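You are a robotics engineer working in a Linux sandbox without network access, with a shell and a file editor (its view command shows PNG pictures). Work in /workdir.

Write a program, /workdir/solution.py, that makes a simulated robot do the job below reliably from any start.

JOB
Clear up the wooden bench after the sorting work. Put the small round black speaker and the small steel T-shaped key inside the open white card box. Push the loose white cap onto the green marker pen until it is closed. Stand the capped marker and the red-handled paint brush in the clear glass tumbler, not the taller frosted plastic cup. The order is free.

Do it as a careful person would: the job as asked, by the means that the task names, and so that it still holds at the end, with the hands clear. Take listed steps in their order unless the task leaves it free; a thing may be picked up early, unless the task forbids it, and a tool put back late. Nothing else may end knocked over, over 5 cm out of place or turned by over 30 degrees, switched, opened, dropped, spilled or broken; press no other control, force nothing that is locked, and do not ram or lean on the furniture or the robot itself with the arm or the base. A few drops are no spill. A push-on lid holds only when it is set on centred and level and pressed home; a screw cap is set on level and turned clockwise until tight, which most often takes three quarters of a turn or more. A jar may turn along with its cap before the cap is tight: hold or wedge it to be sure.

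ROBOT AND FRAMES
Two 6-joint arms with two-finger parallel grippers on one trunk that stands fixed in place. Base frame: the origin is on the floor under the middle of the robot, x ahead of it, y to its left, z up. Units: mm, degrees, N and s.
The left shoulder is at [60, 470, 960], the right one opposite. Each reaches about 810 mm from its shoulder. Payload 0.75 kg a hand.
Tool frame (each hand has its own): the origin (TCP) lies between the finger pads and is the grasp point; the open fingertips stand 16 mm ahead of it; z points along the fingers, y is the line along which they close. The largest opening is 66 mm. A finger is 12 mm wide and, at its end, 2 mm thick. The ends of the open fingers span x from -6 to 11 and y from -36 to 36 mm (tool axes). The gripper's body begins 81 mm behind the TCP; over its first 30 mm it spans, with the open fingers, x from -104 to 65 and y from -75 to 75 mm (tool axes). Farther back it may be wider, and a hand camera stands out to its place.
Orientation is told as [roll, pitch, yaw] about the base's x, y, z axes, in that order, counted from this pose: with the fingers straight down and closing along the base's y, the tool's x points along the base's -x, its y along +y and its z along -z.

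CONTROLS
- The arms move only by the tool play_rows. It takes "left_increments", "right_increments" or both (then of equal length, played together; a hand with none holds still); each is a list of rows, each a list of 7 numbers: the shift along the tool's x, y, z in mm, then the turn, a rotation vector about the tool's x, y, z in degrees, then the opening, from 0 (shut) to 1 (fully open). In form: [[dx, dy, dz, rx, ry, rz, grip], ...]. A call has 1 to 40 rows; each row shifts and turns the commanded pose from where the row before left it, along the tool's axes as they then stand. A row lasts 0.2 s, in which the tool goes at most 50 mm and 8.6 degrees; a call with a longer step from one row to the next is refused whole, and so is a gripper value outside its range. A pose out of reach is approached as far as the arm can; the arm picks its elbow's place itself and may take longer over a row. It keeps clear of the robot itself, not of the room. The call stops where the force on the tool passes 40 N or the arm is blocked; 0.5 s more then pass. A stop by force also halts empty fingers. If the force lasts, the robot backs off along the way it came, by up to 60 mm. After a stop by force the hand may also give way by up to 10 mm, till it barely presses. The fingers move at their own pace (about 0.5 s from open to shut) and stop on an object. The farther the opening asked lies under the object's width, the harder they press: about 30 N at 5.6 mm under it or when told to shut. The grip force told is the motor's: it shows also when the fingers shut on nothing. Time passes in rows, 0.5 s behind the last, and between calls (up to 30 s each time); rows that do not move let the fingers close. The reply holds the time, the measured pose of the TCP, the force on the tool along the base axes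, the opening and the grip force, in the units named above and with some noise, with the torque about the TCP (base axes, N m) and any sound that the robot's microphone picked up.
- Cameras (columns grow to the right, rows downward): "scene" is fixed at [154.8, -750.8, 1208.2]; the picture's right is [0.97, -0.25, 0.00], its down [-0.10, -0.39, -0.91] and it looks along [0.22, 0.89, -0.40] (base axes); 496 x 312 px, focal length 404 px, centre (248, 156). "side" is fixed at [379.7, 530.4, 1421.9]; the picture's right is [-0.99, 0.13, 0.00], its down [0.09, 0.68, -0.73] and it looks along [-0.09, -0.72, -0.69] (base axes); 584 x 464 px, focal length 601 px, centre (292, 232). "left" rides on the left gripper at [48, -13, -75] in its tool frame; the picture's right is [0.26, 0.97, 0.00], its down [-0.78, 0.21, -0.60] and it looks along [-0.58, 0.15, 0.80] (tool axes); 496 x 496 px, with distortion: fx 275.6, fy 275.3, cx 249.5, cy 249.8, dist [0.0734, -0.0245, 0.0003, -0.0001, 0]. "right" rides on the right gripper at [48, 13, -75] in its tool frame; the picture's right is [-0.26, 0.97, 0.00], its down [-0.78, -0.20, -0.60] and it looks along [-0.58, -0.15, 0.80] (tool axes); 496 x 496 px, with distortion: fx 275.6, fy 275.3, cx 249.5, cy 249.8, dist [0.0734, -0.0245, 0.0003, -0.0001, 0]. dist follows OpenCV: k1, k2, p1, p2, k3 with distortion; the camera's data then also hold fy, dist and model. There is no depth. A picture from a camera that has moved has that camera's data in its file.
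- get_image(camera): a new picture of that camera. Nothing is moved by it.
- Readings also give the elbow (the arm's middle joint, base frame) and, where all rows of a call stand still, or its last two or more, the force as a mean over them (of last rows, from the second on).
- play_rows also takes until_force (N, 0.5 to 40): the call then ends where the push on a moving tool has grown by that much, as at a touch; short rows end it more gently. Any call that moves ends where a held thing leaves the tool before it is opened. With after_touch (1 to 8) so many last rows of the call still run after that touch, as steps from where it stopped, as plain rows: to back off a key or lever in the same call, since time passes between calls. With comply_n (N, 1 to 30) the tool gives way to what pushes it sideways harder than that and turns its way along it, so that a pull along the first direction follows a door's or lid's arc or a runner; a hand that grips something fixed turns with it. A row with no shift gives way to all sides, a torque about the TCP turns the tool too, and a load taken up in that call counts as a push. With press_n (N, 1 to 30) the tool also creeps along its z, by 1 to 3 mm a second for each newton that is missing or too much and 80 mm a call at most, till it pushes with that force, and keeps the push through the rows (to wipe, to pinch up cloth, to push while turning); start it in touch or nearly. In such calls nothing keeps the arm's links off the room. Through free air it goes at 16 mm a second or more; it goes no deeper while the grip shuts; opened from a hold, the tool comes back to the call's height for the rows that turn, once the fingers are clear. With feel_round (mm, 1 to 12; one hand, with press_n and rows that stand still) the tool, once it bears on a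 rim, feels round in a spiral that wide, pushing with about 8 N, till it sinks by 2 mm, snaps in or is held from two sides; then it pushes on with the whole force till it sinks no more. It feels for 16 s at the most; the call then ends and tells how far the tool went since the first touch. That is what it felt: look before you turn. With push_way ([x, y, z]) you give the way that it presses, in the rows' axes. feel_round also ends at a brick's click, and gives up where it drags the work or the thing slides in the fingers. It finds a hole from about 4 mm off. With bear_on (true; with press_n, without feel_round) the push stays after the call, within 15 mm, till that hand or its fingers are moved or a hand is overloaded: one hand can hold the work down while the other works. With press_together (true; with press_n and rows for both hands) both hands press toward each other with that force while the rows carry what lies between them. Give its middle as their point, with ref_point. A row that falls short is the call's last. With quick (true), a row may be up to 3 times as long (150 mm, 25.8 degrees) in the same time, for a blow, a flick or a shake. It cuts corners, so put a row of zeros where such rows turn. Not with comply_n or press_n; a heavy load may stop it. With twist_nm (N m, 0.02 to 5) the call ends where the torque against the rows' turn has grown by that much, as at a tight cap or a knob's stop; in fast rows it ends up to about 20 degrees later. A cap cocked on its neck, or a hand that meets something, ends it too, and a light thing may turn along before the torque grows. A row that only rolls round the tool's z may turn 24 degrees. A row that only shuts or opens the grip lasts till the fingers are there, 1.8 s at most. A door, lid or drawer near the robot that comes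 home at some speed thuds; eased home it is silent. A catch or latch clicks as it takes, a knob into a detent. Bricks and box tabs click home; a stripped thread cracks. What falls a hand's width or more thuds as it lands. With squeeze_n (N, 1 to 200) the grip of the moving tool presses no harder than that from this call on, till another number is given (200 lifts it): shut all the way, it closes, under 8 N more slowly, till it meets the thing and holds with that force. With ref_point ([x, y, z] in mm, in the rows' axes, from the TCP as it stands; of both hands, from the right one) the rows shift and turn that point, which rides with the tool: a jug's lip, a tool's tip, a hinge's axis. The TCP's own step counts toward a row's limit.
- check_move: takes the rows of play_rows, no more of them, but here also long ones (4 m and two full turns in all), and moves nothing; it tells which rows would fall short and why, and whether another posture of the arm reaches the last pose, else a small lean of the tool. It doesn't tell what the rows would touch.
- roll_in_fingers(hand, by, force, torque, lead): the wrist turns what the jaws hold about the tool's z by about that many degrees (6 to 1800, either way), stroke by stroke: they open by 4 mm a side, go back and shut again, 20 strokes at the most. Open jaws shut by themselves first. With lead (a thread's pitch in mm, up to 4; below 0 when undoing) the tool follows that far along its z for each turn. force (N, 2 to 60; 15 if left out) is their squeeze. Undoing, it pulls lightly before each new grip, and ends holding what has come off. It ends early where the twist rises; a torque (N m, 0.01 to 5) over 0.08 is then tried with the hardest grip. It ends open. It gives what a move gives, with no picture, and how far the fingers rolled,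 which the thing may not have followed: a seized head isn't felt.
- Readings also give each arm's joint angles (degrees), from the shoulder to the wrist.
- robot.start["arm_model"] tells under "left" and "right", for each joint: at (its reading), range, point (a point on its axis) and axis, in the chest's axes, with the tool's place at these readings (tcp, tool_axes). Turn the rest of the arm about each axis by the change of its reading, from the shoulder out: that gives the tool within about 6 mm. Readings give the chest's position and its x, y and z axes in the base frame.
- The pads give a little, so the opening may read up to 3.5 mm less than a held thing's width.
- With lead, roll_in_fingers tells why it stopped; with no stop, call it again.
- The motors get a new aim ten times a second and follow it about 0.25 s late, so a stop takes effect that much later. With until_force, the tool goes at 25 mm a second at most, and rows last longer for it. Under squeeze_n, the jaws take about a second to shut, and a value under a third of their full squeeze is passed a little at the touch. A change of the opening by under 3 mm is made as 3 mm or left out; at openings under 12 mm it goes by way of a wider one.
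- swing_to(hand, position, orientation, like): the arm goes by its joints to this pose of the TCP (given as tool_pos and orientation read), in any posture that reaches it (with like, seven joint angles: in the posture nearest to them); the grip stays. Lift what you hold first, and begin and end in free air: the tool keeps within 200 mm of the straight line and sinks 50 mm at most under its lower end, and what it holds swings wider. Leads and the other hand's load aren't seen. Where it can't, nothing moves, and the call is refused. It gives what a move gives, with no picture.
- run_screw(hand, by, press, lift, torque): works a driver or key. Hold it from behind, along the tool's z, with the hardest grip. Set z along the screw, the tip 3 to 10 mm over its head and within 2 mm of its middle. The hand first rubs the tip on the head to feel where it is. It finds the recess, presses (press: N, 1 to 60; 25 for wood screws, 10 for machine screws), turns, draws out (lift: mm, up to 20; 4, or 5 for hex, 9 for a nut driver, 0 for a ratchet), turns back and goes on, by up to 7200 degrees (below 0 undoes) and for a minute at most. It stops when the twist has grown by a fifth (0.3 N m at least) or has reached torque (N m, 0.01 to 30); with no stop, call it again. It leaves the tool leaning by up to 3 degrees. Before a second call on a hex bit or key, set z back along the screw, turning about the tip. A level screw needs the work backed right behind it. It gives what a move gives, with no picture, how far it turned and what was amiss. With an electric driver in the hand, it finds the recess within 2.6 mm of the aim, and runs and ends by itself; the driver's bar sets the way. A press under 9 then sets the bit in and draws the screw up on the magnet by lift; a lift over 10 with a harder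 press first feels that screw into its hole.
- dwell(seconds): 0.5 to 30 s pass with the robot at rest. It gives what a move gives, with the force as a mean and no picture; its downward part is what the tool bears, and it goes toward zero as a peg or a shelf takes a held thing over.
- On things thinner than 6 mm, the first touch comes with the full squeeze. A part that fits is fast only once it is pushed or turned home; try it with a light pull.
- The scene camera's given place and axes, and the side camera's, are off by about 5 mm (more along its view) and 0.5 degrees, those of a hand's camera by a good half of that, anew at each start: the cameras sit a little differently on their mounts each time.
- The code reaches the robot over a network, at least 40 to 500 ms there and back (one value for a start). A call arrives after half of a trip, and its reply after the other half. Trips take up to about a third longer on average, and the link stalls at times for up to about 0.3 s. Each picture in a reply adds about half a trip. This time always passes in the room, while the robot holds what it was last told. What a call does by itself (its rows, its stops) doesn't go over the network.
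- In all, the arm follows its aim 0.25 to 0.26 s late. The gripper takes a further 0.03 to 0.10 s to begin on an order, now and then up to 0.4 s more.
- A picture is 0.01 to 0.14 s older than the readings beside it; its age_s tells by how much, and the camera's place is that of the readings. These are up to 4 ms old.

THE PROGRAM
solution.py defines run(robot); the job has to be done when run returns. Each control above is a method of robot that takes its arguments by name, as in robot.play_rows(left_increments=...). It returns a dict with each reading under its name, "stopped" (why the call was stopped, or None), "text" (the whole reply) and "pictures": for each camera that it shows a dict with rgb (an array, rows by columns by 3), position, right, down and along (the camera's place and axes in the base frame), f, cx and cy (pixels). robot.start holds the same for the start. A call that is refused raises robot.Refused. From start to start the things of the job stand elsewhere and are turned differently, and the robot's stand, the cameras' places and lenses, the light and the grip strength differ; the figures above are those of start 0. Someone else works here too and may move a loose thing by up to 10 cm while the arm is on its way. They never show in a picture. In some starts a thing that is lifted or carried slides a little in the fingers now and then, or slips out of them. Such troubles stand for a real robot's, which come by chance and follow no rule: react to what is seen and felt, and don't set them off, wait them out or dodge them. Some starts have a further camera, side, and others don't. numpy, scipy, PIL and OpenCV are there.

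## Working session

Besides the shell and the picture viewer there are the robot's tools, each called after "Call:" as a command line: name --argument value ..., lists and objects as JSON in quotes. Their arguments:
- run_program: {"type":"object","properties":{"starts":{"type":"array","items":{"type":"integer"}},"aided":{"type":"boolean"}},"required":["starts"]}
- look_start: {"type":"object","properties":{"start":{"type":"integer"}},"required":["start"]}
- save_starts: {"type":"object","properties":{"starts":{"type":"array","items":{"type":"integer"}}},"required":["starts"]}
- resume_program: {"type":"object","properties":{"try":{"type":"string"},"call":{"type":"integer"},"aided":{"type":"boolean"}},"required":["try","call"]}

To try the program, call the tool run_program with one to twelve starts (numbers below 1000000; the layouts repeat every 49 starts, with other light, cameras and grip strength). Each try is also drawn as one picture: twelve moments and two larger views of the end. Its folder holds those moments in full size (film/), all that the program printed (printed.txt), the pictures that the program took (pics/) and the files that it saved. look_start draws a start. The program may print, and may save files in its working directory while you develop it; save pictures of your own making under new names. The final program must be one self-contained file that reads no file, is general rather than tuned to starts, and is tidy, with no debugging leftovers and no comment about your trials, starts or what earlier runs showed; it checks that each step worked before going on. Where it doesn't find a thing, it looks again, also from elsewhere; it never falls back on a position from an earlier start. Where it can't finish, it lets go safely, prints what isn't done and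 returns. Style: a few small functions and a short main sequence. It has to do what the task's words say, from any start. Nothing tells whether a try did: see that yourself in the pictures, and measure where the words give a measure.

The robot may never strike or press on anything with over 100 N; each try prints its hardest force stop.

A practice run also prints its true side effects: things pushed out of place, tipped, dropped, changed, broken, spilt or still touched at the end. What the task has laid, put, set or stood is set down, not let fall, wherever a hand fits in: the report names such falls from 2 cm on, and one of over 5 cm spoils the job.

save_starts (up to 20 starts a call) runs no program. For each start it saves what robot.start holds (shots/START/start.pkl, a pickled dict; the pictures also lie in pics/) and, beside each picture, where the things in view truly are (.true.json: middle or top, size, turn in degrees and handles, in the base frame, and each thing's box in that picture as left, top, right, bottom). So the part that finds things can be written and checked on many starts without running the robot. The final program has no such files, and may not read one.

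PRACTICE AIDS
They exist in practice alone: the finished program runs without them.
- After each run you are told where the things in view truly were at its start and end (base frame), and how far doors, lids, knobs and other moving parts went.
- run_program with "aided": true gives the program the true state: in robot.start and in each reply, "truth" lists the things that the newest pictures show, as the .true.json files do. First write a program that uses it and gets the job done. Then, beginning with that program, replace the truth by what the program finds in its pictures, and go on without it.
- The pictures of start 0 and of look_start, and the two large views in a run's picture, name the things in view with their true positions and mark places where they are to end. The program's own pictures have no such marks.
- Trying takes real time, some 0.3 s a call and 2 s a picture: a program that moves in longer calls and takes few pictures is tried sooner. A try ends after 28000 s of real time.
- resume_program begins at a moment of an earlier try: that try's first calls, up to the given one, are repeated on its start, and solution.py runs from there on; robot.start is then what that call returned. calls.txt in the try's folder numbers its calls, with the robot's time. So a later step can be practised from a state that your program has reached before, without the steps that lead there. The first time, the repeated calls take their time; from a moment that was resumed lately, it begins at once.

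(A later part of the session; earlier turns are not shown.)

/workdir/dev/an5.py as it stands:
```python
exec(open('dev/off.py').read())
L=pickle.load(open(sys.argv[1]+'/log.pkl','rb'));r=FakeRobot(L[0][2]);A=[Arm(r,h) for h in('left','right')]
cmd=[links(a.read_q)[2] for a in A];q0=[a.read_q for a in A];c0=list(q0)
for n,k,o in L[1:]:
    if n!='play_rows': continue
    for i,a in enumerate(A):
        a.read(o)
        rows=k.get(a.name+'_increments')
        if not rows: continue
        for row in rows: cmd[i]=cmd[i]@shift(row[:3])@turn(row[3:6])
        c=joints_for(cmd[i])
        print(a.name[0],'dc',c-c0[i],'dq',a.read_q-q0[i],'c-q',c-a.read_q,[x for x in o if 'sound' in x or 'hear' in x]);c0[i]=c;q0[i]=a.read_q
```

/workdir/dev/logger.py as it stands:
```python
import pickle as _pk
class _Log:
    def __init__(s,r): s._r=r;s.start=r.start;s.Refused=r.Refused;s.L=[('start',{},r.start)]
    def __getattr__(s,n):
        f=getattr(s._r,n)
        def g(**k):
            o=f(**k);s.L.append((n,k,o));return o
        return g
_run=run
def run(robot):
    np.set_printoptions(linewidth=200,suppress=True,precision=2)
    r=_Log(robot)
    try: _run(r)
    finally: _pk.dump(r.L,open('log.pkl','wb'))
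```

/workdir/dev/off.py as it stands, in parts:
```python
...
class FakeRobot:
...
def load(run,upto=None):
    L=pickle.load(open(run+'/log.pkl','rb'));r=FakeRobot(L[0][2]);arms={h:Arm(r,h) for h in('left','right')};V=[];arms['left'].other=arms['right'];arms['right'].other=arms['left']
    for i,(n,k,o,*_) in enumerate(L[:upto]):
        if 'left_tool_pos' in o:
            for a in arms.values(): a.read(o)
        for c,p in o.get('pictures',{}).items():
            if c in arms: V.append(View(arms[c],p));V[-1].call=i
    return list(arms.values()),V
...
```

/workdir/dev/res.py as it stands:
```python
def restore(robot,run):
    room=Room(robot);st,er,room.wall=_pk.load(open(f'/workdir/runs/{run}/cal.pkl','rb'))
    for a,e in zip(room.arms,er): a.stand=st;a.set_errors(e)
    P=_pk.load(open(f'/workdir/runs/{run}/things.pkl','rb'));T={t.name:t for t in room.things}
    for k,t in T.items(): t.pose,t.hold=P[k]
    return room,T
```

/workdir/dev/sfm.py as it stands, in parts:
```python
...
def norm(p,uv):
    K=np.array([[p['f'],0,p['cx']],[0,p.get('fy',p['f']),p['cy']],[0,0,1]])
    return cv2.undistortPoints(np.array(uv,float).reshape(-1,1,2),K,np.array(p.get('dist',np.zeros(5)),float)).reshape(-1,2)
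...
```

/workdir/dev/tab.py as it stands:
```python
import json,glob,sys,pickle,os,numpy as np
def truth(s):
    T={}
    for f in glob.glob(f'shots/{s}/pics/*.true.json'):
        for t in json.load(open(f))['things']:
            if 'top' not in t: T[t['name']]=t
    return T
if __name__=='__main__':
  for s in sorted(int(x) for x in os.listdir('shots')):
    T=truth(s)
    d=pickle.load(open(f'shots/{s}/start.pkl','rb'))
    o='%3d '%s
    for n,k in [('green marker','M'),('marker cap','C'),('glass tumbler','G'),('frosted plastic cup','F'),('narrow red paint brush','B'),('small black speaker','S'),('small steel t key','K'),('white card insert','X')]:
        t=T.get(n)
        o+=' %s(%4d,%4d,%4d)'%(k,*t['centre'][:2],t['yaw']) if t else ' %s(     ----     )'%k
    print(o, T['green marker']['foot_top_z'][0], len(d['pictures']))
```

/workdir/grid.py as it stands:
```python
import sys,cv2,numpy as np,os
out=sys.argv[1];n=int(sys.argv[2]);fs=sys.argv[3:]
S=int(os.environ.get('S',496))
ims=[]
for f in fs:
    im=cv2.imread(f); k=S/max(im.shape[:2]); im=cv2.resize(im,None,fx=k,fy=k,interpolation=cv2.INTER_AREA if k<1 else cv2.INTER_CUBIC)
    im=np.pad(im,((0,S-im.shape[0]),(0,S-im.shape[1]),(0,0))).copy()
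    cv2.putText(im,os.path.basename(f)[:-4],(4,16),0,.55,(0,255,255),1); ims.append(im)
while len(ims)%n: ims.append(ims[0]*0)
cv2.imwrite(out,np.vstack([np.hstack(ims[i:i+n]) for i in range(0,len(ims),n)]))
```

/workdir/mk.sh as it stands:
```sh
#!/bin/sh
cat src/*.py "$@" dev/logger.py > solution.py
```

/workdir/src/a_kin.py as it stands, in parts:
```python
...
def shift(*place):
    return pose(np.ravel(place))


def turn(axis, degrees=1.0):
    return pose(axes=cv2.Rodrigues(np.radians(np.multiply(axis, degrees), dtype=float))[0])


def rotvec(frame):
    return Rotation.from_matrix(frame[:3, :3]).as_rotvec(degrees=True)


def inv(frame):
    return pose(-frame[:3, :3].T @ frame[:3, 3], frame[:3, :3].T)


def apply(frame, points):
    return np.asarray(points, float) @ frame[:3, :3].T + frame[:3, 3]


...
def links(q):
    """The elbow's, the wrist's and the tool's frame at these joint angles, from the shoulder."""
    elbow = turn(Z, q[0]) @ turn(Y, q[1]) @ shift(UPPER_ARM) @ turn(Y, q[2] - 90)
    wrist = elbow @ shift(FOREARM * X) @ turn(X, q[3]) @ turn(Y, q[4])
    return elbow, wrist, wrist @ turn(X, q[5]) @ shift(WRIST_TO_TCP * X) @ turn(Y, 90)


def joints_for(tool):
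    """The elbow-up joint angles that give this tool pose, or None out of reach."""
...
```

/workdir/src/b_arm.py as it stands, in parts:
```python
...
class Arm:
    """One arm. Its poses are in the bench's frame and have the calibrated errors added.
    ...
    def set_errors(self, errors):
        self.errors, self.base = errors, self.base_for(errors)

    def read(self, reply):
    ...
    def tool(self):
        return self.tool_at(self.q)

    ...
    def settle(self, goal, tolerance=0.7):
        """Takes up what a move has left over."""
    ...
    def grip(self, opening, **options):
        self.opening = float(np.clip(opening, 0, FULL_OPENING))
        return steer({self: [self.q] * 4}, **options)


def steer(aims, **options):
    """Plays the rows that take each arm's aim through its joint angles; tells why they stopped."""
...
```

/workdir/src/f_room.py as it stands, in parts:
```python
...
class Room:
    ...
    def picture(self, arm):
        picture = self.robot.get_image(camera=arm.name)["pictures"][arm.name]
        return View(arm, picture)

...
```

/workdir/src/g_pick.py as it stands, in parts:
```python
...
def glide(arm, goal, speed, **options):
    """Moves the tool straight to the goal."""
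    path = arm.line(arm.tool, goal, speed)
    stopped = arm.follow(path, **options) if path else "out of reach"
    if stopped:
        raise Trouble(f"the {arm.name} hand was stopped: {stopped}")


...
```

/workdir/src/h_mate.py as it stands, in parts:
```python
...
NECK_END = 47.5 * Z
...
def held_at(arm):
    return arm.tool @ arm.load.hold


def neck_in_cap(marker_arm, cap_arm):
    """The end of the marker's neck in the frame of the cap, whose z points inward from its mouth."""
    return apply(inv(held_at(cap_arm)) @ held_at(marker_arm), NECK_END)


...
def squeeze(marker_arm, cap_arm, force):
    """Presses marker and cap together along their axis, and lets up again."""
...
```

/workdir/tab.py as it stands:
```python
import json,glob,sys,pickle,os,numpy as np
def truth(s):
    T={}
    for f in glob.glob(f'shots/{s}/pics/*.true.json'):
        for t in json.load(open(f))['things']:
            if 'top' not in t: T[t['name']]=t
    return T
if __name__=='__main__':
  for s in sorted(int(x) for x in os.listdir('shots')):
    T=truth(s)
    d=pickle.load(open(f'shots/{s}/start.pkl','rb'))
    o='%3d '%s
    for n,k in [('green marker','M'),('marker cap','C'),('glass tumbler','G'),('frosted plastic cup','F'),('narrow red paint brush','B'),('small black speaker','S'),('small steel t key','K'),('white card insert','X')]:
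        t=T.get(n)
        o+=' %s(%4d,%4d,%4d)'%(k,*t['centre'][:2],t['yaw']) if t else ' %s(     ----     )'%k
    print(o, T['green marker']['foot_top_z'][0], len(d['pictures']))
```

View /workdir/v/a.png

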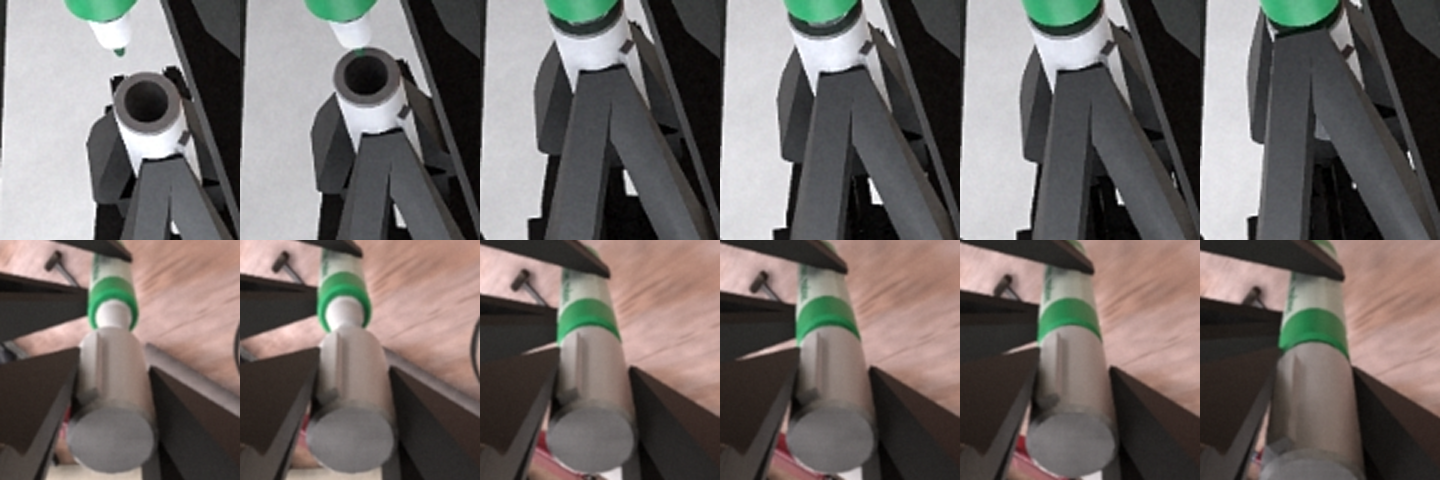

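```bash
cd /workdir; sed -n '108,116p' runs/012_start2/calls.txt; cp runs/009_start2/{cal,things}.pkl runs/012_start2/; cat > dev/exp8.py <<'E'
def state(R,L):
    m=inv(held_at(L))@held_at(R);return np.r_[neck_in_cap(R,L),np.degrees(m[:2,2])].round(1)
def run(robot):
    room,T=restore(robot,'009_start2');L,R=room.arms;cap,mk=T['cap'],T['marker'];L.load=cap;R.load=mk;L.opening=R.opening=0
    print(state(R,L))
    for f in (4,7,10,12,14,16,18,20,23):
        s=steer({a:[a.q]*13 for a in (L,R)},press_n=f,press_together=True)
        print(f,s,state(R,L),[round(np.linalg.norm(a.reply.get(a.name+'_mean force',a.force))) for a in (L,R)],L.reply.get('heard'),L.reply['clock'])
        if s or state(R,L)[2]>25: break
    print(L.reply['text'][-300:])
    room.picture(L);room.picture(R)
E
./mk.sh dev/res.py dev/exp8.py
```

```text
108 285.1 s play_rows
109 286.4 s play_rows
110 287.6 s play_rows
111 288.9 s play_rows
112 290.1 s play_rows
113 293.0 s play_rows
114 294.6 s play_rows
115 294.7 s get_image
116 295.0 s get_image
```

Call:
resume_program --try "012_start2" --call 112

```text
start 2: the program ran to its end; ended at 299 s after 5 calls; force stops 1, the hardest at 40 N; side effects: green marker is still touched; green marker/cap is still touched; picture: runs/013_start2/film.png
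truly, at the start (base frame, mm): small black speaker middle [425.0, -202.0, 742.0], turned -122.0 degrees; white card insert top [612.0, -65.0, 736.0], turned 30.0 degrees; small steel t key middle [476.0, -84.0, 738.0], turned -178.0 degrees; green marker middle [395.0, -25.0, 743.0], turned 0.0 degrees; glass tumbler middle [550.0, 130.0, 780.0], turned -90.0 degrees; narrow red paint brush middle [475.0, 170.0, 741.0], turned 110.0 degrees; marker cap middle [395.0, 102.0, 752.0], turned -90.0 degrees; frosted plastic cup middle [638.0, 110.0, 797.0], turned -90.0 degrees; black three-way socket wrench middle [565.0, 285.0, 742.0], turned -90.0 degrees; pale grey light switch middle [477.0, -302.0, 740.0], turned -73.0 degrees; black webbing strap middle [466.0, -338.0, 743.0], its own corners [[464.0, -465.0, 735.0], [456.0, -305.0, 747.0], [437.0, -282.0, 741.0], [434.0, -458.0, 735.0]], 88% lying open; white card insert middle [612.0, -65.0, 763.0], turned 30.0 degrees
truly, at the end (base frame, mm): small black speaker middle [425.0, -202.0, 742.0], turned -122.0 degrees; white card insert top [612.0, -65.0, 736.0], turned 30.0 degrees; small steel t key middle [476.0, -84.0, 738.0], turned -178.0 degrees; green marker middle [488.0, 78.0, 827.0], turned 13.0 degrees; glass tumbler middle [550.0, 130.0, 780.0], turned -90.0 degrees; narrow red paint brush middle [475.0, 170.0, 741.0], turned 110.0 degrees; marker cap middle [494.0, 118.0, 878.0], turned -17.0 degrees; frosted plastic cup middle [638.0, 110.0, 797.0], turned -90.0 degrees; white card insert middle [612.0, -65.0, 763.0], turned 30.0 degrees; black three-way socket wrench middle [565.0, 285.0, 742.0], turned -90.0 degrees; black trim bar middle [620.0, -170.0, 741.0], turned 0.0 degrees; red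 perfume bottle middle [621.0, -271.0, 749.0], turned 35.0 degrees; pale grey light switch middle [477.0, -302.0, 740.0], turned -73.0 degrees; black webbing strap middle [466.0, -338.0, 743.0], its own corners [[464.0, -465.0, 735.0], [456.0, -305.0, 747.0], [437.0, -282.0, 741.0], [434.0, -458.0, 735.0]], 88% lying open; blue bottle opener middle [596.0, -343.0, 736.0], turned -150.0 degrees
[ 3.1  1.2  0.1  0.7 -0.9]
4 None [ 4.   0.4 -0.1  1.4 -3.6] [15, 26] None 293.2
7 None [ 5.1 -1.9  0.   1.9 -4.9] [20, 34] None 296.2
10 stopped in row 11 (right hand): the force on the tool passed its limit at 40 N (the readings are from after the stop); the commanded pose is now the measured one [ 6.7 -3.9  1.   1.8 -6.2] [22, 38] None 298.9
.0]
chest position: [0.0, 0.1, 960.0]
chest axes: [[1.0, 0.0, 0.0], [0.0, 1.0, 0.0], [0.0, 0.0, 1.0]]
stops so far: 1, the hardest at 40 N
stopped in row 11 (right hand): the force on the tool passed its limit at 40 N (the readings are from after the stop); the commanded pose is now the measured one
```

```bash
cd /workdir; sed -n '119,126p' runs/012_start2/calls.txt; cat > dev/exp8.py <<'E'
def state(R,L):
    m=inv(held_at(L))@held_at(R);return np.r_[neck_in_cap(R,L),np.degrees(m[:2,2])].round(1)
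def run(robot):
    room,T=restore(robot,'009_start2');L,R=room.arms;cap,mk=T['cap'],T['marker'];L.load=cap;R.load=mk;L.opening=R.opening=0
    print(state(R,L));start=L.tool
    L.grip(35);glide(L,start@shift(0,0,-45),6);L.grip(6);room.picture(L);room.picture(R)
    glide(L,start@shift(0,0,-33),4);L.settle(start@shift(0,0,-33));print(state(R,L))
    glide(L,start@shift(0,0,-29),4);print(state(R,L))
    for f in (10,15,20,24,27,30,33):
        squeeze(R,L,f)
        if state(R,L)[2]>-8: break
    room.picture(L);room.picture(R)
E
./mk.sh dev/res.py dev/exp8.py
```

```text
119 299.8 s get_image
120 300.0 s get_image
121 303.0 s play_rows
122 304.6 s play_rows
123 304.8 s get_image
124 305.0 s get_image
125 308.0 s play_rows
126 309.7 s play_rows
```

Call:
resume_program --try "012_start2" --call 122

```text
start 2: the program ran to its end; ended at 346 s after 26 calls; force stops 1, the hardest at 40 N; side effects: green marker is still touched; picture: runs/014_start2/film.png
truly, at the start (base frame, mm): small black speaker middle [425.0, -202.0, 742.0], turned -122.0 degrees; white card insert top [612.0, -65.0, 736.0], turned 30.0 degrees; small steel t key middle [476.0, -84.0, 738.0], turned -178.0 degrees; green marker middle [395.0, -25.0, 743.0], turned 0.0 degrees; glass tumbler middle [550.0, 130.0, 780.0], turned -90.0 degrees; narrow red paint brush middle [475.0, 170.0, 741.0], turned 110.0 degrees; marker cap middle [395.0, 102.0, 752.0], turned -90.0 degrees; frosted plastic cup middle [638.0, 110.0, 797.0], turned -90.0 degrees; black three-way socket wrench middle [565.0, 285.0, 742.0], turned -90.0 degrees; pale grey light switch middle [477.0, -302.0, 740.0], turned -73.0 degrees; black webbing strap middle [466.0, -338.0, 743.0],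 its own corners [[464.0, -465.0, 735.0], [456.0, -305.0, 747.0], [437.0, -282.0, 741.0], [434.0, -458.0, 735.0]], 88% lying open; white card insert middle [612.0, -65.0, 763.0], turned 30.0 degrees
truly, at the end (base frame, mm): small black speaker middle [425.0, -202.0, 742.0], turned -122.0 degrees; white card insert top [612.0, -65.0, 736.0], turned 30.0 degrees; small steel t key middle [476.0, -84.0, 738.0], turned -178.0 degrees; green marker middle [453.0, 67.0, 817.0], turned 20.0 degrees; glass tumbler middle [550.0, 130.0, 780.0], turned -90.0 degrees; narrow red paint brush middle [475.0, 170.0, 741.0], turned 110.0 degrees; marker cap middle [449.0, 87.0, 865.0], turned -19.0 degrees; frosted plastic cup middle [638.0, 110.0, 797.0], turned -90.0 degrees; white card insert middle [612.0, -65.0, 763.0], turned 30.0 degrees; black three-way socket wrench middle [565.0, 285.0, 742.0], turned -90.0 degrees; black trim bar middle [620.0, -170.0, 741.0], turned 0.0 degrees; pale grey light switch middle [477.0, -302.0, 740.0], turned -73.0 degrees; red perfume bottle middle [621.0, -271.0, 749.0], turned 35.0 degrees; black webbing strap middle [466.0, -338.0, 743.0], its own corners [[464.0, -465.0, 735.0], [456.0, -305.0, 747.0], [437.0, -282.0, 741.0], [434.0, -458.0, 735.0]], 88% lying open; blue bottle opener middle [596.0, -343.0, 736.0], turned -150.0 degrees
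truly, parts that move: perfume bottle sprayer slides from 0 (shut) to 2 (open) mm: -0 at the start, -0 to -0 on the way, -0 at the end
[ 4.2  0.3 15.6  0.4 -2.3]
[  6.8  -0.2 -19.6   0.7  -2.3]
[  5.8   0.1 -16.5   0.6  -2.1]
push 10 None [  7.11  -0.68 -14.92] [21, 15] []
push 15 None [  7.08  -1.38 -14.86] [14, 20] []
push 20 None [  8.99  -2.35 -13.5 ] [33, 21] ['heard: snap']
push 24 stopped in row 9 (right hand): the force on the tool passed its limit at 40 N (the readings are from after the stop); the commanded pose is now the measured one [ 11.1   -3.64 -12.53] [6, 3] ['stops so far: 1, the hardest at 40 N', 'stopped in row 9 (right hand): the force on the tool passed its limit at 40 N (the readings are from after the stop); the commanded pose is now the measured one']
push 27 None [ 16.14 -10.24  -8.67] [26, 22] ['stops so far: 1, the hardest at 40 N']
push 30 None [ 27.37 -26.11  -0.09] [31, 27] ['stops so far: 1, the hardest at 40 N']
```

```bash
cd /workdir; python dev/an5.py runs/014_start2 | tail -22 | cut -c1-170; S=400 python grid.py v/a.png 4 $(ls runs/014_start2/pics/*.png | tail -4)
```

```text
l dc [-1.33  0.88  0.16 -0.09  0.12 -0.04] dq [-0.33  0.08  0.18 -0.21 -0.46 -0.12] c-q [-1.3   1.45  0.06  0.47  0.49 -0.17] []
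r dc [ 0.64 -1.34 -0.82 -0.21  0.08  0.12] dq [ 0.12  0.01 -0.07  1.98  0.09 -1.06] c-q [ 0.53 -1.36 -0.75 -2.19 -0.01  1.19] []
l dc [ 0.99 -0.77 -0.05 -0.11 -0.55 -0.1 ] dq [ 0.01 -0.02  0.13 -0.13 -0.19 -0.07] c-q [-0.32  0.7  -0.13  0.5   0.12 -0.2 ] []
r dc [-0.54  1.28  0.64  1.97 -0.01 -0.81] dq [ 0.05  0.14 -0.32  0.79  0.13 -0.32] c-q [-0.06 -0.22  0.21 -1.01 -0.15  0.69] []
l dc [-2.    1.3   0.26 -0.13  0.17 -0.05] dq [-0.17  0.03  0.18 -0.18 -0.38  0.08] c-q [-2.15  1.96 -0.05  0.55  0.67 -0.34] []
r dc [ 1.01 -2.02 -1.19 -0.32  0.11  0.21] dq [ 0.13  0.02 -0.18  1.18  0.52 -0.  ] c-q [ 0.82 -2.26 -0.8  -2.51 -0.56  0.91] []
l dc [ 1.82 -1.26 -0.11 -0.05 -0.54  0.13] dq [ 0.03  0.09 -0.07 -0.01  0.   -0.16] c-q [-0.36  0.62 -0.09  0.51  0.13 -0.05] []
r dc [-0.88  2.04  1.01  1.57  0.36 -0.29] dq [-0.03  0.02  0.02  0.09 -0.07 -0.28] c-q [-0.04 -0.25  0.19 -1.02 -0.13  0.9 ] []
l dc [-2.66  1.72  0.35 -0.16  0.22 -0.07] dq [-0.57  0.08  0.11  0.29 -0.24 -0.09] c-q [-2.45  2.26  0.15  0.06  0.59 -0.03] ['heard']
r dc [ 1.36 -2.71 -1.56 -0.45  0.15  0.3 ] dq [ 0.31  0.06 -0.2   1.72  0.5  -0.44] c-q [ 1.   -3.01 -1.17 -3.2  -0.49  1.64] ['heard']
l dc [ 2.09 -1.6  -0.35  0.45 -0.41 -0.07] dq [ 0.07 -0.02  0.03 -0.08 -0.07  0.08] c-q [-0.44  0.68 -0.23  0.6   0.25 -0.17] []
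r dc [-1.05  2.76  1.32  2.26  0.28 -0.84] dq [-0.03  0.02 -0.05  0.03 -0.02 -0.05] c-q [-0.02 -0.28  0.21 -0.96 -0.19  0.85] []
l dc [-3.17  2.06  0.44 -0.2   0.27 -0.08] dq [-0.56  0.14 -0.13  0.22  0.11 -0.3 ] c-q [-3.05  2.6   0.35  0.18  0.41  0.05] []
r dc [ 1.59 -3.25 -1.86 -0.55  0.16  0.37] dq [ 0.37  0.02 -0.24  1.97  0.65 -0.24] c-q [ 1.2  -3.55 -1.41 -3.47 -0.67  1.46] []
l dc [-3.58  2.29  0.54 -0.39  0.34 -0.01] dq [-1.06 -0.03 -0.   -0.14  0.26 -0.25] c-q [-5.57  4.91  0.89 -0.08  0.49  0.29] []
r dc [ 1.84 -3.83 -1.56 -1.03  0.13  0.89] dq [ 0.29 -0.01 -0.01  1.04  0.46  1.2 ] c-q [ 2.75 -7.37 -2.95 -5.55 -1.    1.15] []
l dc [ 2.53 -2.24 -0.76  0.2   0.01 -0.28] dq [ 0.04  0.02 -0.09 -0.05  0.08 -0.07] c-q [-3.08  2.65  0.22  0.17  0.42  0.08] []
r dc [-1.55  3.81  1.53  2.13  0.29  0.22] dq [-0.07  0.07 -0.13 -0.03  0.1   0.12] c-q [ 1.27 -3.63 -1.3  -3.38 -0.82  1.26] []
l dc [-4.    2.53  0.59 -0.42  0.39 -0.02] dq [-2.11 -0.02 -0.08 -0.49  0.59 -0.44] c-q [-4.96  5.2   0.88  0.24  0.22  0.5 ] []
r dc [ 1.89 -4.17 -1.7  -1.08  0.12  0.96] dq [ 0.21  0.03 -0.1   1.55  0.41  1.04] c-q [ 2.94 -7.83 -2.9  -6.01 -1.11  1.18] []
l dc [ 1.91 -2.41 -1.1  -0.18  0.36 -0.51] dq [-0.04 -0.03 -0.39  0.31  0.29 -0.43] c-q [-3.02  2.82  0.17 -0.25  0.29  0.42] []
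r dc [-1.68  4.2   1.59  2.7   0.22 -0.01] dq [-0.07 -0.01  0.25 -0.63 -0.15  0.42] c-q [ 1.33 -3.62 -1.55 -2.69 -0.74  0.74] []
```

View /workdir/v/a.png

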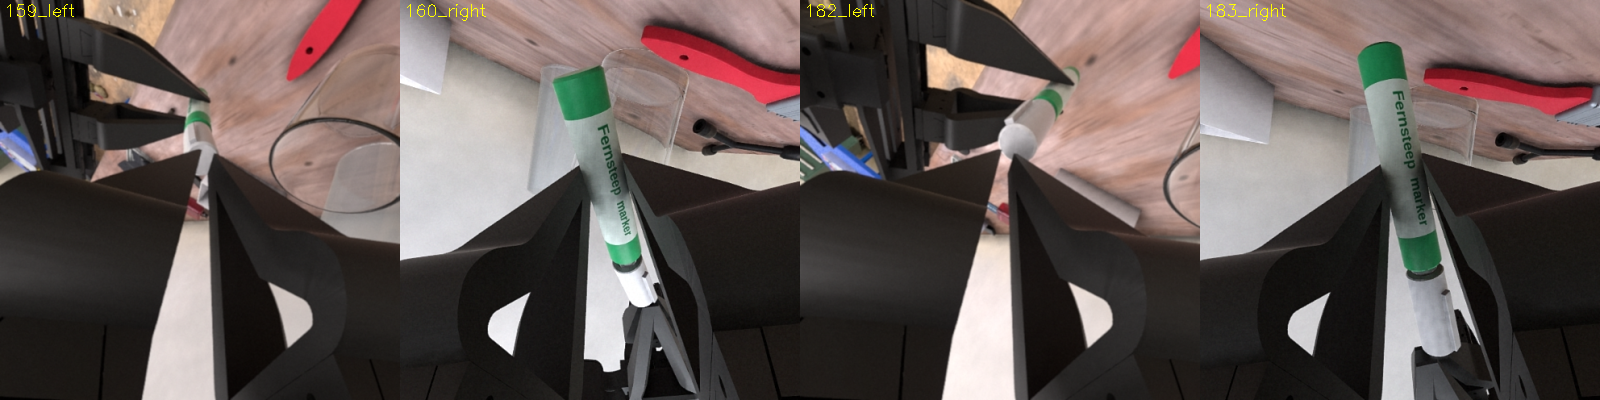

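```bash
cd /workdir; cat > dev/an6.py <<'E'
exec(open('dev/off.py').read())
D=[]
for run in sys.argv[1:]:
  L=pickle.load(open(run+'/log.pkl','rb'));r=FakeRobot(L[0][2]);A=[Arm(r,h) for h in('left','right')]
  cmd=[links(a.read_q)[2] for a in A];prev=[None,None]
  for n,k,o in L[1:]:
    if n!='play_rows': continue
    if o['stopped']: break
    for i,a in enumerate(A):
        a.read(o);rows=k.get(a.name+'_increments')
        if not rows: continue
        for row in rows: cmd[i]=cmd[i]@shift(row[:3])@turn(row[3:6])
        q=a.read_q;T=links(q)[2];J=[]
        for s in np.degrees(np.eye(6)*1e-4):
            U=links(q+s)[2];J.append(np.r_[(U-T)[:3,3]/1000,np.radians(rotvec(U@inv(T)))]/1e-4)
        tau=np.array(J)@np.r_[a.force,o[a.name+'_torque']]
        e=np.radians(joints_for(cmd[i])-q)
        if prev[i] is not None: D.append(np.r_[e-prev[i][0],tau-prev[i][1]])
        prev[i]=(e,tau)
D=np.array(D)
for j in range(6):
    x,y=D[:,j],D[:,6+j];print(j+1,len(x),'k',round(x@y/(x@x),1),'corr',np.corrcoef(x,y)[0,1].round(2),'range deg',np.degrees(np.abs(x).max()).round(1))
E
python dev/an6.py runs/011_start2 runs/012_start2 runs/014_start2
```

```text
1 70 k -175.8 corr -0.92 range deg 3.3
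2 70 k -202.3 corr -0.96 range deg 4.1
3 70 k -348.3 corr -0.82 range deg 1.9
4 70 k -62.6 corr -0.88 range deg 3.7
5 70 k -226.7 corr -0.71 range deg 0.9
6 70 k -4.8 corr -0.42 range deg 1.9
```

```bash
cd /workdir; python tab.py | head -49 | cut -c1-175; python -c "
import json,glob
from tab import truth
T=truth(0)
for k in ('green marker','marker cap','glass tumbler','narrow red paint brush','small steel t key'): print(T[k])"
```

```text
  0  M( 345, -75,   0) C( 345,  52, -90) G( 500,  80, -90) F( 588,  60, -90) B( 417,  62, -85) S( 431, -87, -75) K( 389,-242, -24) X( 531, -96,  -9) 733.0 4
  1  M( 345, -25,   0) C( 345, 102, -90) G( 500, 130, -90) F( 588, 110, -90) B( 383, 275, -97) S( 503, -99, 157) K( 425,-173,  55) X( 523,  15, 176) 733.0 4
  2  M( 395, -25,   0) C( 395, 102, -90) G( 550, 130, -90) F( 638, 110, -90) B( 475, 170, 110) S( 425,-202,-122) K( 476, -84,-178) X( 612, -65,  30) 733.0 4
  3  M( 345, -25,   0) C( 345, 102, -90) G( 500, 130, -90) F( 588, 110, -90) B( 397,  92, -90) S( 435,-130,  64) K( 412, -51,-120) X( 582, -36,-100) 733.0 4
  4  M( 395,  25,   0) C( 395, 152, -90) G( 550, 180, -90) F( 638, 160, -90) B( 453, 293, -84) S( 427, -86,  57) K( 516, -75, -12) X( 526,  23,-150) 733.0 4
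  5  M( 345, -75,   0) C( 345,  52, -90) G( 500,  80, -90) F( 588,  60, -90) B( 409, 104,  97) S( 366,-185,  52) K( 395,-251,  18) X( 504, -86, 115) 733.0 4
  6  M( 345, -25,   0) C( 345, 102, -90) G( 500, 130, -90) F( 588, 110, -90) B( 410, 209, -91) S( 401, -54,  48) K( 387,-188,-103) X( 593, -70,  73) 733.0 4
  7  M( 345, -25,   0) C( 345, 102, -90) G( 500, 130, -90) F( 588, 110, -90) B( 409, 129, 103) S( 386,-196,  47) K( 455, -44, 151) X( 567, -98,   9) 733.0 4
  8  M( 345, -25,   0) C( 345, 102, -90) G( 500, 130, -90) F( 588, 110, -90) B( 394, 254, 102) S( 435, -37,-133) K( 399,-154, 113) X( 553, -44,-106) 733.0 4
  9  M( 345, -25,   0) C( 345, 102, -90) G( 500, 130, -90) F(     ----     ) B( 407,  97, -86) S( 385,-139,-131) K( 425,-207,-165) X( 584, -73,-163) 733.0 4
 10  M( 395, -25,   0) C( 395, 102, -90) G( 550, 130, -90) F( 638, 110, -90) B( 475, 170, 110) S( 421,-119, 145) K( 509,-200, 112) X( 583, -50, 133) 733.0 4
 11  M( 345, -25,   0) C( 345, 102, -90) G( 500, 130, -90) F( 588, 110, -90) B( 425, 170, 110) S( 399,-113, -32) K( 374,-208,  15) X( 516, -56,-179) 733.0 4
 12  M( 345,-125,   0) C( 345,   2, -90) G( 500,  30, -90) F( 588,  10, -90) B( 425,  69, 110) S( 441,-213, -80) K( 459,-127,-105) X( 582,-173, 119) 733.0 4
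 13  M( 345, -25,   0) C( 345, 102, -90) G( 500, 130, -90) F( 588, 110, -90) B( 425, 170, 110) S( 420, -72,-136) K( 381,-146, 126) X( 582, -36,  23) 733.0 4
 14  M( 345, -25,   0) C( 345, 102, -90) G( 500, 130, -90) F( 588, 110, -90) B( 403, 202, -86) S( 413, -40,  49) K( 439,-114,  88) X( 565, -41,-172) 733.0 4
 15  M( 345, -25,   0) C( 345, 102, -90) G( 500, 130, -90) F( 588, 110, -90) B( 425, 170, 110) S( 368,-161,  60) K( 441,-131,-111) X( 572,   2,  -2) 733.0 4
 16  M( 345, -25,   0) C( 345, 102, -90) G( 444,  59,-149) F( 588, 110, -90) B( 361, 226,  85) S( 395,-134, -17) K( 416, -66,-149) X( 583, -62,  52) 733.0 4
 17  M( 345, -25,   0) C( 345, 102, -90) G( 500, 130, -90) F( 588, 110, -90) B( 425, 170, 110) S( 438,-131, -69) K( 516,-121, -18) X( 467,  25,   0) 733.0 4
 18  M( 262,-297, -45) C( 352,-207,-135) G( 481,-297,-135) F( 529,-373,-135) B( 437,-140,  47) S( 284,-402,  -6) K( 250,-478,-121) X( 413,-465,-113) 733.0 4
 19  M( 345, -25,   0) C( 345, 102, -90) G( 484, 114,-107) F( 588, 110, -90) B( 373, 252, 112) S( 358,-152,  52) K( 441, -88,  61) X( 549, -44, 100) 733.0 4
 20  M( 395,  25,   0) C( 395, 152, -90) G( 550, 180, -90) F(     ----     ) B( 475, 220, 110) S( 413,-138,-113) K( 493,-105,   8) X( 505,  13,-148) 733.0 4
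 21  M( 345,-125,   0) C( 345,   2, -90) G( 500,  30, -90) F( 588,  10, -90) B( 425,  69, 110) S( 421,-194,-177) K( 445,-293,-135) X( 604,-145,  92) 733.0 4
 22  M( 345, -25,   0) C( 345, 102, -90) G( 500, 130, -90) F( 588, 110, -90) B( 387, 142,  91) S( 361,-197,  67) K( 433,-138, -85) X( 486, -14,  75) 733.0 4
 23  M( 345, -25,   0) C( 345, 102, -90) G( 500, 130, -90) F( 588, 110, -90) B( 413,  61,  83) S( 384,-137, -73) K( 457, -89,-105) X( 556, -54, -64) 733.0 4
 24  M( 345, -25,   0) C( 345, 102, -90) G( 432,  44,  91) F( 588, 110, -90) B( 416, 222, -88) S( 450,-172, -90) K( 423, -62, -63) X( 552, -69, 100) 733.0 4
 25  M( 345, -25,   0) C( 345, 102, -90) G( 434, 118, -46) F( 588, 110, -90) B( 381, 276,-103) S( 409,-204,-175) K( 425, -70,-128) X( 561, -78, -48) 733.0 4
 26  M( 345, -25,   0) C( 345, 102, -90) G( 500, 130, -90) F( 588, 110, -90) B( 425, 169, 110) S( 401,-192,-138) K( 459,-134, -95) X( 566, -50, -61) 733.0 4
 27  M( 345, -25,   0) C( 345, 102, -90) G( 473,  74,  75) F( 588, 110, -90) B( 405, 223, -95) S( 358,-189,-166) K( 448,-185, 146) X( 479, -55,  96) 733.0 4
 28  M( 345, -25,   0) C( 345, 102, -90) G( 500, 130, -90) F( 588, 110, -90) B( 395, 184,  99) S( 390,-140, 151) K( 452,-180, -81) X( 443, -30,  79) 733.0 4
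 29  M( 345, -75,   0) C( 345,  52, -90) G( 500,  80, -90) F( 588,  60, -90) B( 388, 126,  86) S( 368,-258,  96) K( 401, -99, 128) X( 599, -89, -87) 733.0 4
 30  M( 345, -25,   0) C( 345, 102, -90) G( 500, 130, -90) F( 588, 110, -90) B( 387, 195,  93) S( 359,-189, 134) K( 452,-132,  37) X( 490, -28, -97) 733.0 4
 31  M( 345, -25,   0) C( 345, 102, -90) G( 482, 101,  83) F( 588, 110, -90) B( 353, 256,  88) S( 388,-190,-150) K( 462,-200, -74) X( 574, -44,-161) 733.0 4
 32  M( 395, -75,   0) C( 395,  52, -90) G( 550,  80, -90) F( 638,  60, -90) B( 446, 212,  85) S( 490,-205,-123) K( 480,-127,  23) X( 615, -72,  36) 733.0 4
 33  M( 345, -25,   0) C( 345, 102, -90) G( 500, 130, -90) F( 588, 110, -90) B( 384, 293,  91) S( 375,-214, -88) K( 406, -86,  96) X( 587, -63,-173) 733.0 4
 34  M( 345, -25,   0) C( 345, 102, -90) G( 500, 130, -90) F( 588, 110, -90) B( 412, 170,  85) S( 362,-202,  23) K( 420,-117,  87) X( 549, -48, 131) 733.0 4
 35  M( 345, -75,   0) C( 345,  52, -90) G( 488,  63,-175) F( 588,  60, -90) B( 398, 113, -84) S( 395,-235, 132) K( 460,-235,-103) X( 488,-102, 172) 733.0 4
 36  M( 345, -75,   0) C( 345,  52, -90) G( 500,  80, -90) F( 588,  60, -90) B( 425, 119, 110) S( 379,-171, -38) K( 447,-245, 148) X( 500,-114,  84) 733.0 4
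 37  M( 345, -25,   0) C( 345, 102, -90) G( 500, 130, -90) F( 588, 110, -90) B( 425, 169, 110) S( 443,-209, 105) K( 406, -65, 145) X( 529, -56, 174) 733.0 4
 38  M( 345, -25,   0) C( 345, 102, -90) G( 500, 130, -90) F( 588, 110, -90) B( 425, 170, 110) S( 373,-213, 179) K( 435, -35,-120) X( 570, -11,  91) 733.0 4
 39  M( 395, -25,   0) C( 395, 102, -90) G( 550, 130, -90) F( 638, 110, -90) B( 419, 251,-108) S( 455,-129,-125) K( 495,-209, 152) X( 514, -19, -31) 733.0 4
 40  M( 345, -25,   0) C( 345, 102, -90) G( 500, 130, -90) F( 588, 110, -90) B( 377, 209, -72) S( 370,-129,  34) K( 426,-210, -12) X( 460, -43,  80) 733.0 4
 41  M( 345, -25,   0) C( 345, 102, -90) G( 500, 130, -90) F( 588, 110, -90) B( 402, 233, -96) S( 395,-107, -75) K( 461,-158,-103) X( 555, -12, 124) 733.0 4
 42  M( 345,-125,   0) C( 345,   2, -90) G( 500,  30, -90) F( 588,  10, -90) B( 425,  70, 110) S( 436,-181, 142) K( 387,-308, 147) X( 560,-156,   3) 733.0 4
 43  M( 345, -25,   0) C( 345, 102, -90) G( 500, 130, -90) F( 588, 110, -90) B( 425, 170, 110) S( 390,-188,-129) K( 403, -44,-117) X( 524, -64, 146) 733.0 4
 44  M( 345, -25,   0) C( 345, 102, -90) G( 500, 130, -90) F( 588, 110, -90) B( 393, 213,  82) S( 413,-204, -96) K( 497,-120,-160) X( 435, -13, 138) 733.0 4
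 45  M( 395, -75,   0) C( 395,  52, -90) G( 550,  80, -90) F( 638,  60, -90) B( 423, 191, 103) S( 408,-249,-126) K( 486,-223, -79) X( 487, -76,  75) 733.0 4
 46  M( 395, -25,   0) C( 395, 102, -90) G( 520, 137, -39) F( 638, 110, -90) B( 417, 212,  84) S( 456,-195,-103) K( 459, -58, -77) X( 576, -13, 172) 733.0 4
 47  M( 345, -75,   0) C( 345,  52, -90) G( 500,  80, -90) F( 588,  60, -90) B( 401, 117, -86) S( 423,-176,-100) K( 424, -97, -43) X( 552, -75, 117) 733.0 4
 48  M( 345, -25,   0) C( 345, 102, -90) G( 500, 130, -90) F( 588, 110, -90) B( 414, 127,  88) S( 365,-137,-118) K( 454,-122,  93) X( 572, -63,-135) 733.0 4
{'name': 'green marker', 'centre': [345.0, -75.0, 743.0], 'size': [17.0, 17.0, 108.0], 'yaw': 0.0, 'tilt': 90, 'foot_top_z': [733.0, 753.0], 'box': [85, 118, 169, 151]}
{'name': 'marker cap', 'centre': [345.0, 52.0, 752.0], 'size': [19.0, 17.0, 36.0], 'yaw': -90.0, 'tilt': 0, 'foot_top_z': [734.0, 770.0], 'box': [209, 158, 225, 176]}
{'name': 'glass tumbler', 'centre': [500.0, 80.0, 780.0], 'size': [80.0, 78.0, 92.0], 'yaw': -90.0, 'tilt': 0, 'foot_top_z': [734.0, 826.0], 'box': [181, 235, 234, 303]}
{'name': 'narrow red paint brush', 'centre': [417.0, 62.0, 741.0], 'size': [169.0, 34.0, 14.0], 'yaw': -85.0, 'tilt': 0, 'foot_top_z': [734.0, 749.0], 'box': [160, 188, 266, 222]}
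{'name': 'small steel t key', 'centre': [389.0, -242.0, 738.0], 'size': [61.0, 26.0, 7.0], 'yaw': -24.0, 'tilt': 0, 'foot_top_z': [734.0, 741.0], 'box': [-3, 111, 14, 154]}Exception ignored on flushing sys.stdout:
BrokenPipeError: [Errno 32] Broken pipe
```

```bash
cd /workdir; cat > dev/an7.py <<'E'
exec(open('dev/off.py').read())
st,er,wall=pickle.load(open('runs/009_start2/cal.pkl','rb'));P=pickle.load(open('runs/009_start2/things.pkl','rb'))
L=pickle.load(open(sys.argv[1]+'/log.pkl','rb'));r=FakeRobot(L[0][2]);A=[Arm(r,h) for h in('left','right')]
for a,e in zip(A,er): a.stand=st;a.set_errors(e)
for i,(n,k,o) in enumerate(L):
    if n=='get_image': continue
    for a in A: a.read(o)
    print(98+i,apply(inv(A[0].tool@P['cap'][1])@A[1].tool@P['marker'][1],NECK_END),o.get('heard',''),end='; ')
E
python dev/an7.py runs/012_start2
```

```text
98 [ -0.07  -2.3  -26.53] ; 101 [  9.82   0.24 -54.39] ; 102 [  1.32   1.89 -18.5 ] ; 105 [  1.75   0.19 -17.13] ; 106 [  1.91   0.66 -16.2 ] ; 107 [  2.39  -0.37 -12.74] ; 108 [ 2.46 -0.14 -8.35] ; 109 [ 2.7  -0.28 -4.51] ; 110 [ 3.34  0.15 -2.74] ; 111 [ 2.92  0.79 -2.13] ; 112 [2.19 1.96 3.13] ; 113 [2.47 1.24 9.34] ; 114 [2.29 1.19 8.85] ; 117 [2.45 1.41 9.73] ; 118 [2.05 1.26 8.68] ; 121 [ 2.65  0.14 11.75] snap; 122 [ 2.91 -0.08 11.71] ; 125 [ 5.28 -0.77 26.15] ; 126 [ 4.64 -1.26 25.83] ; 
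```

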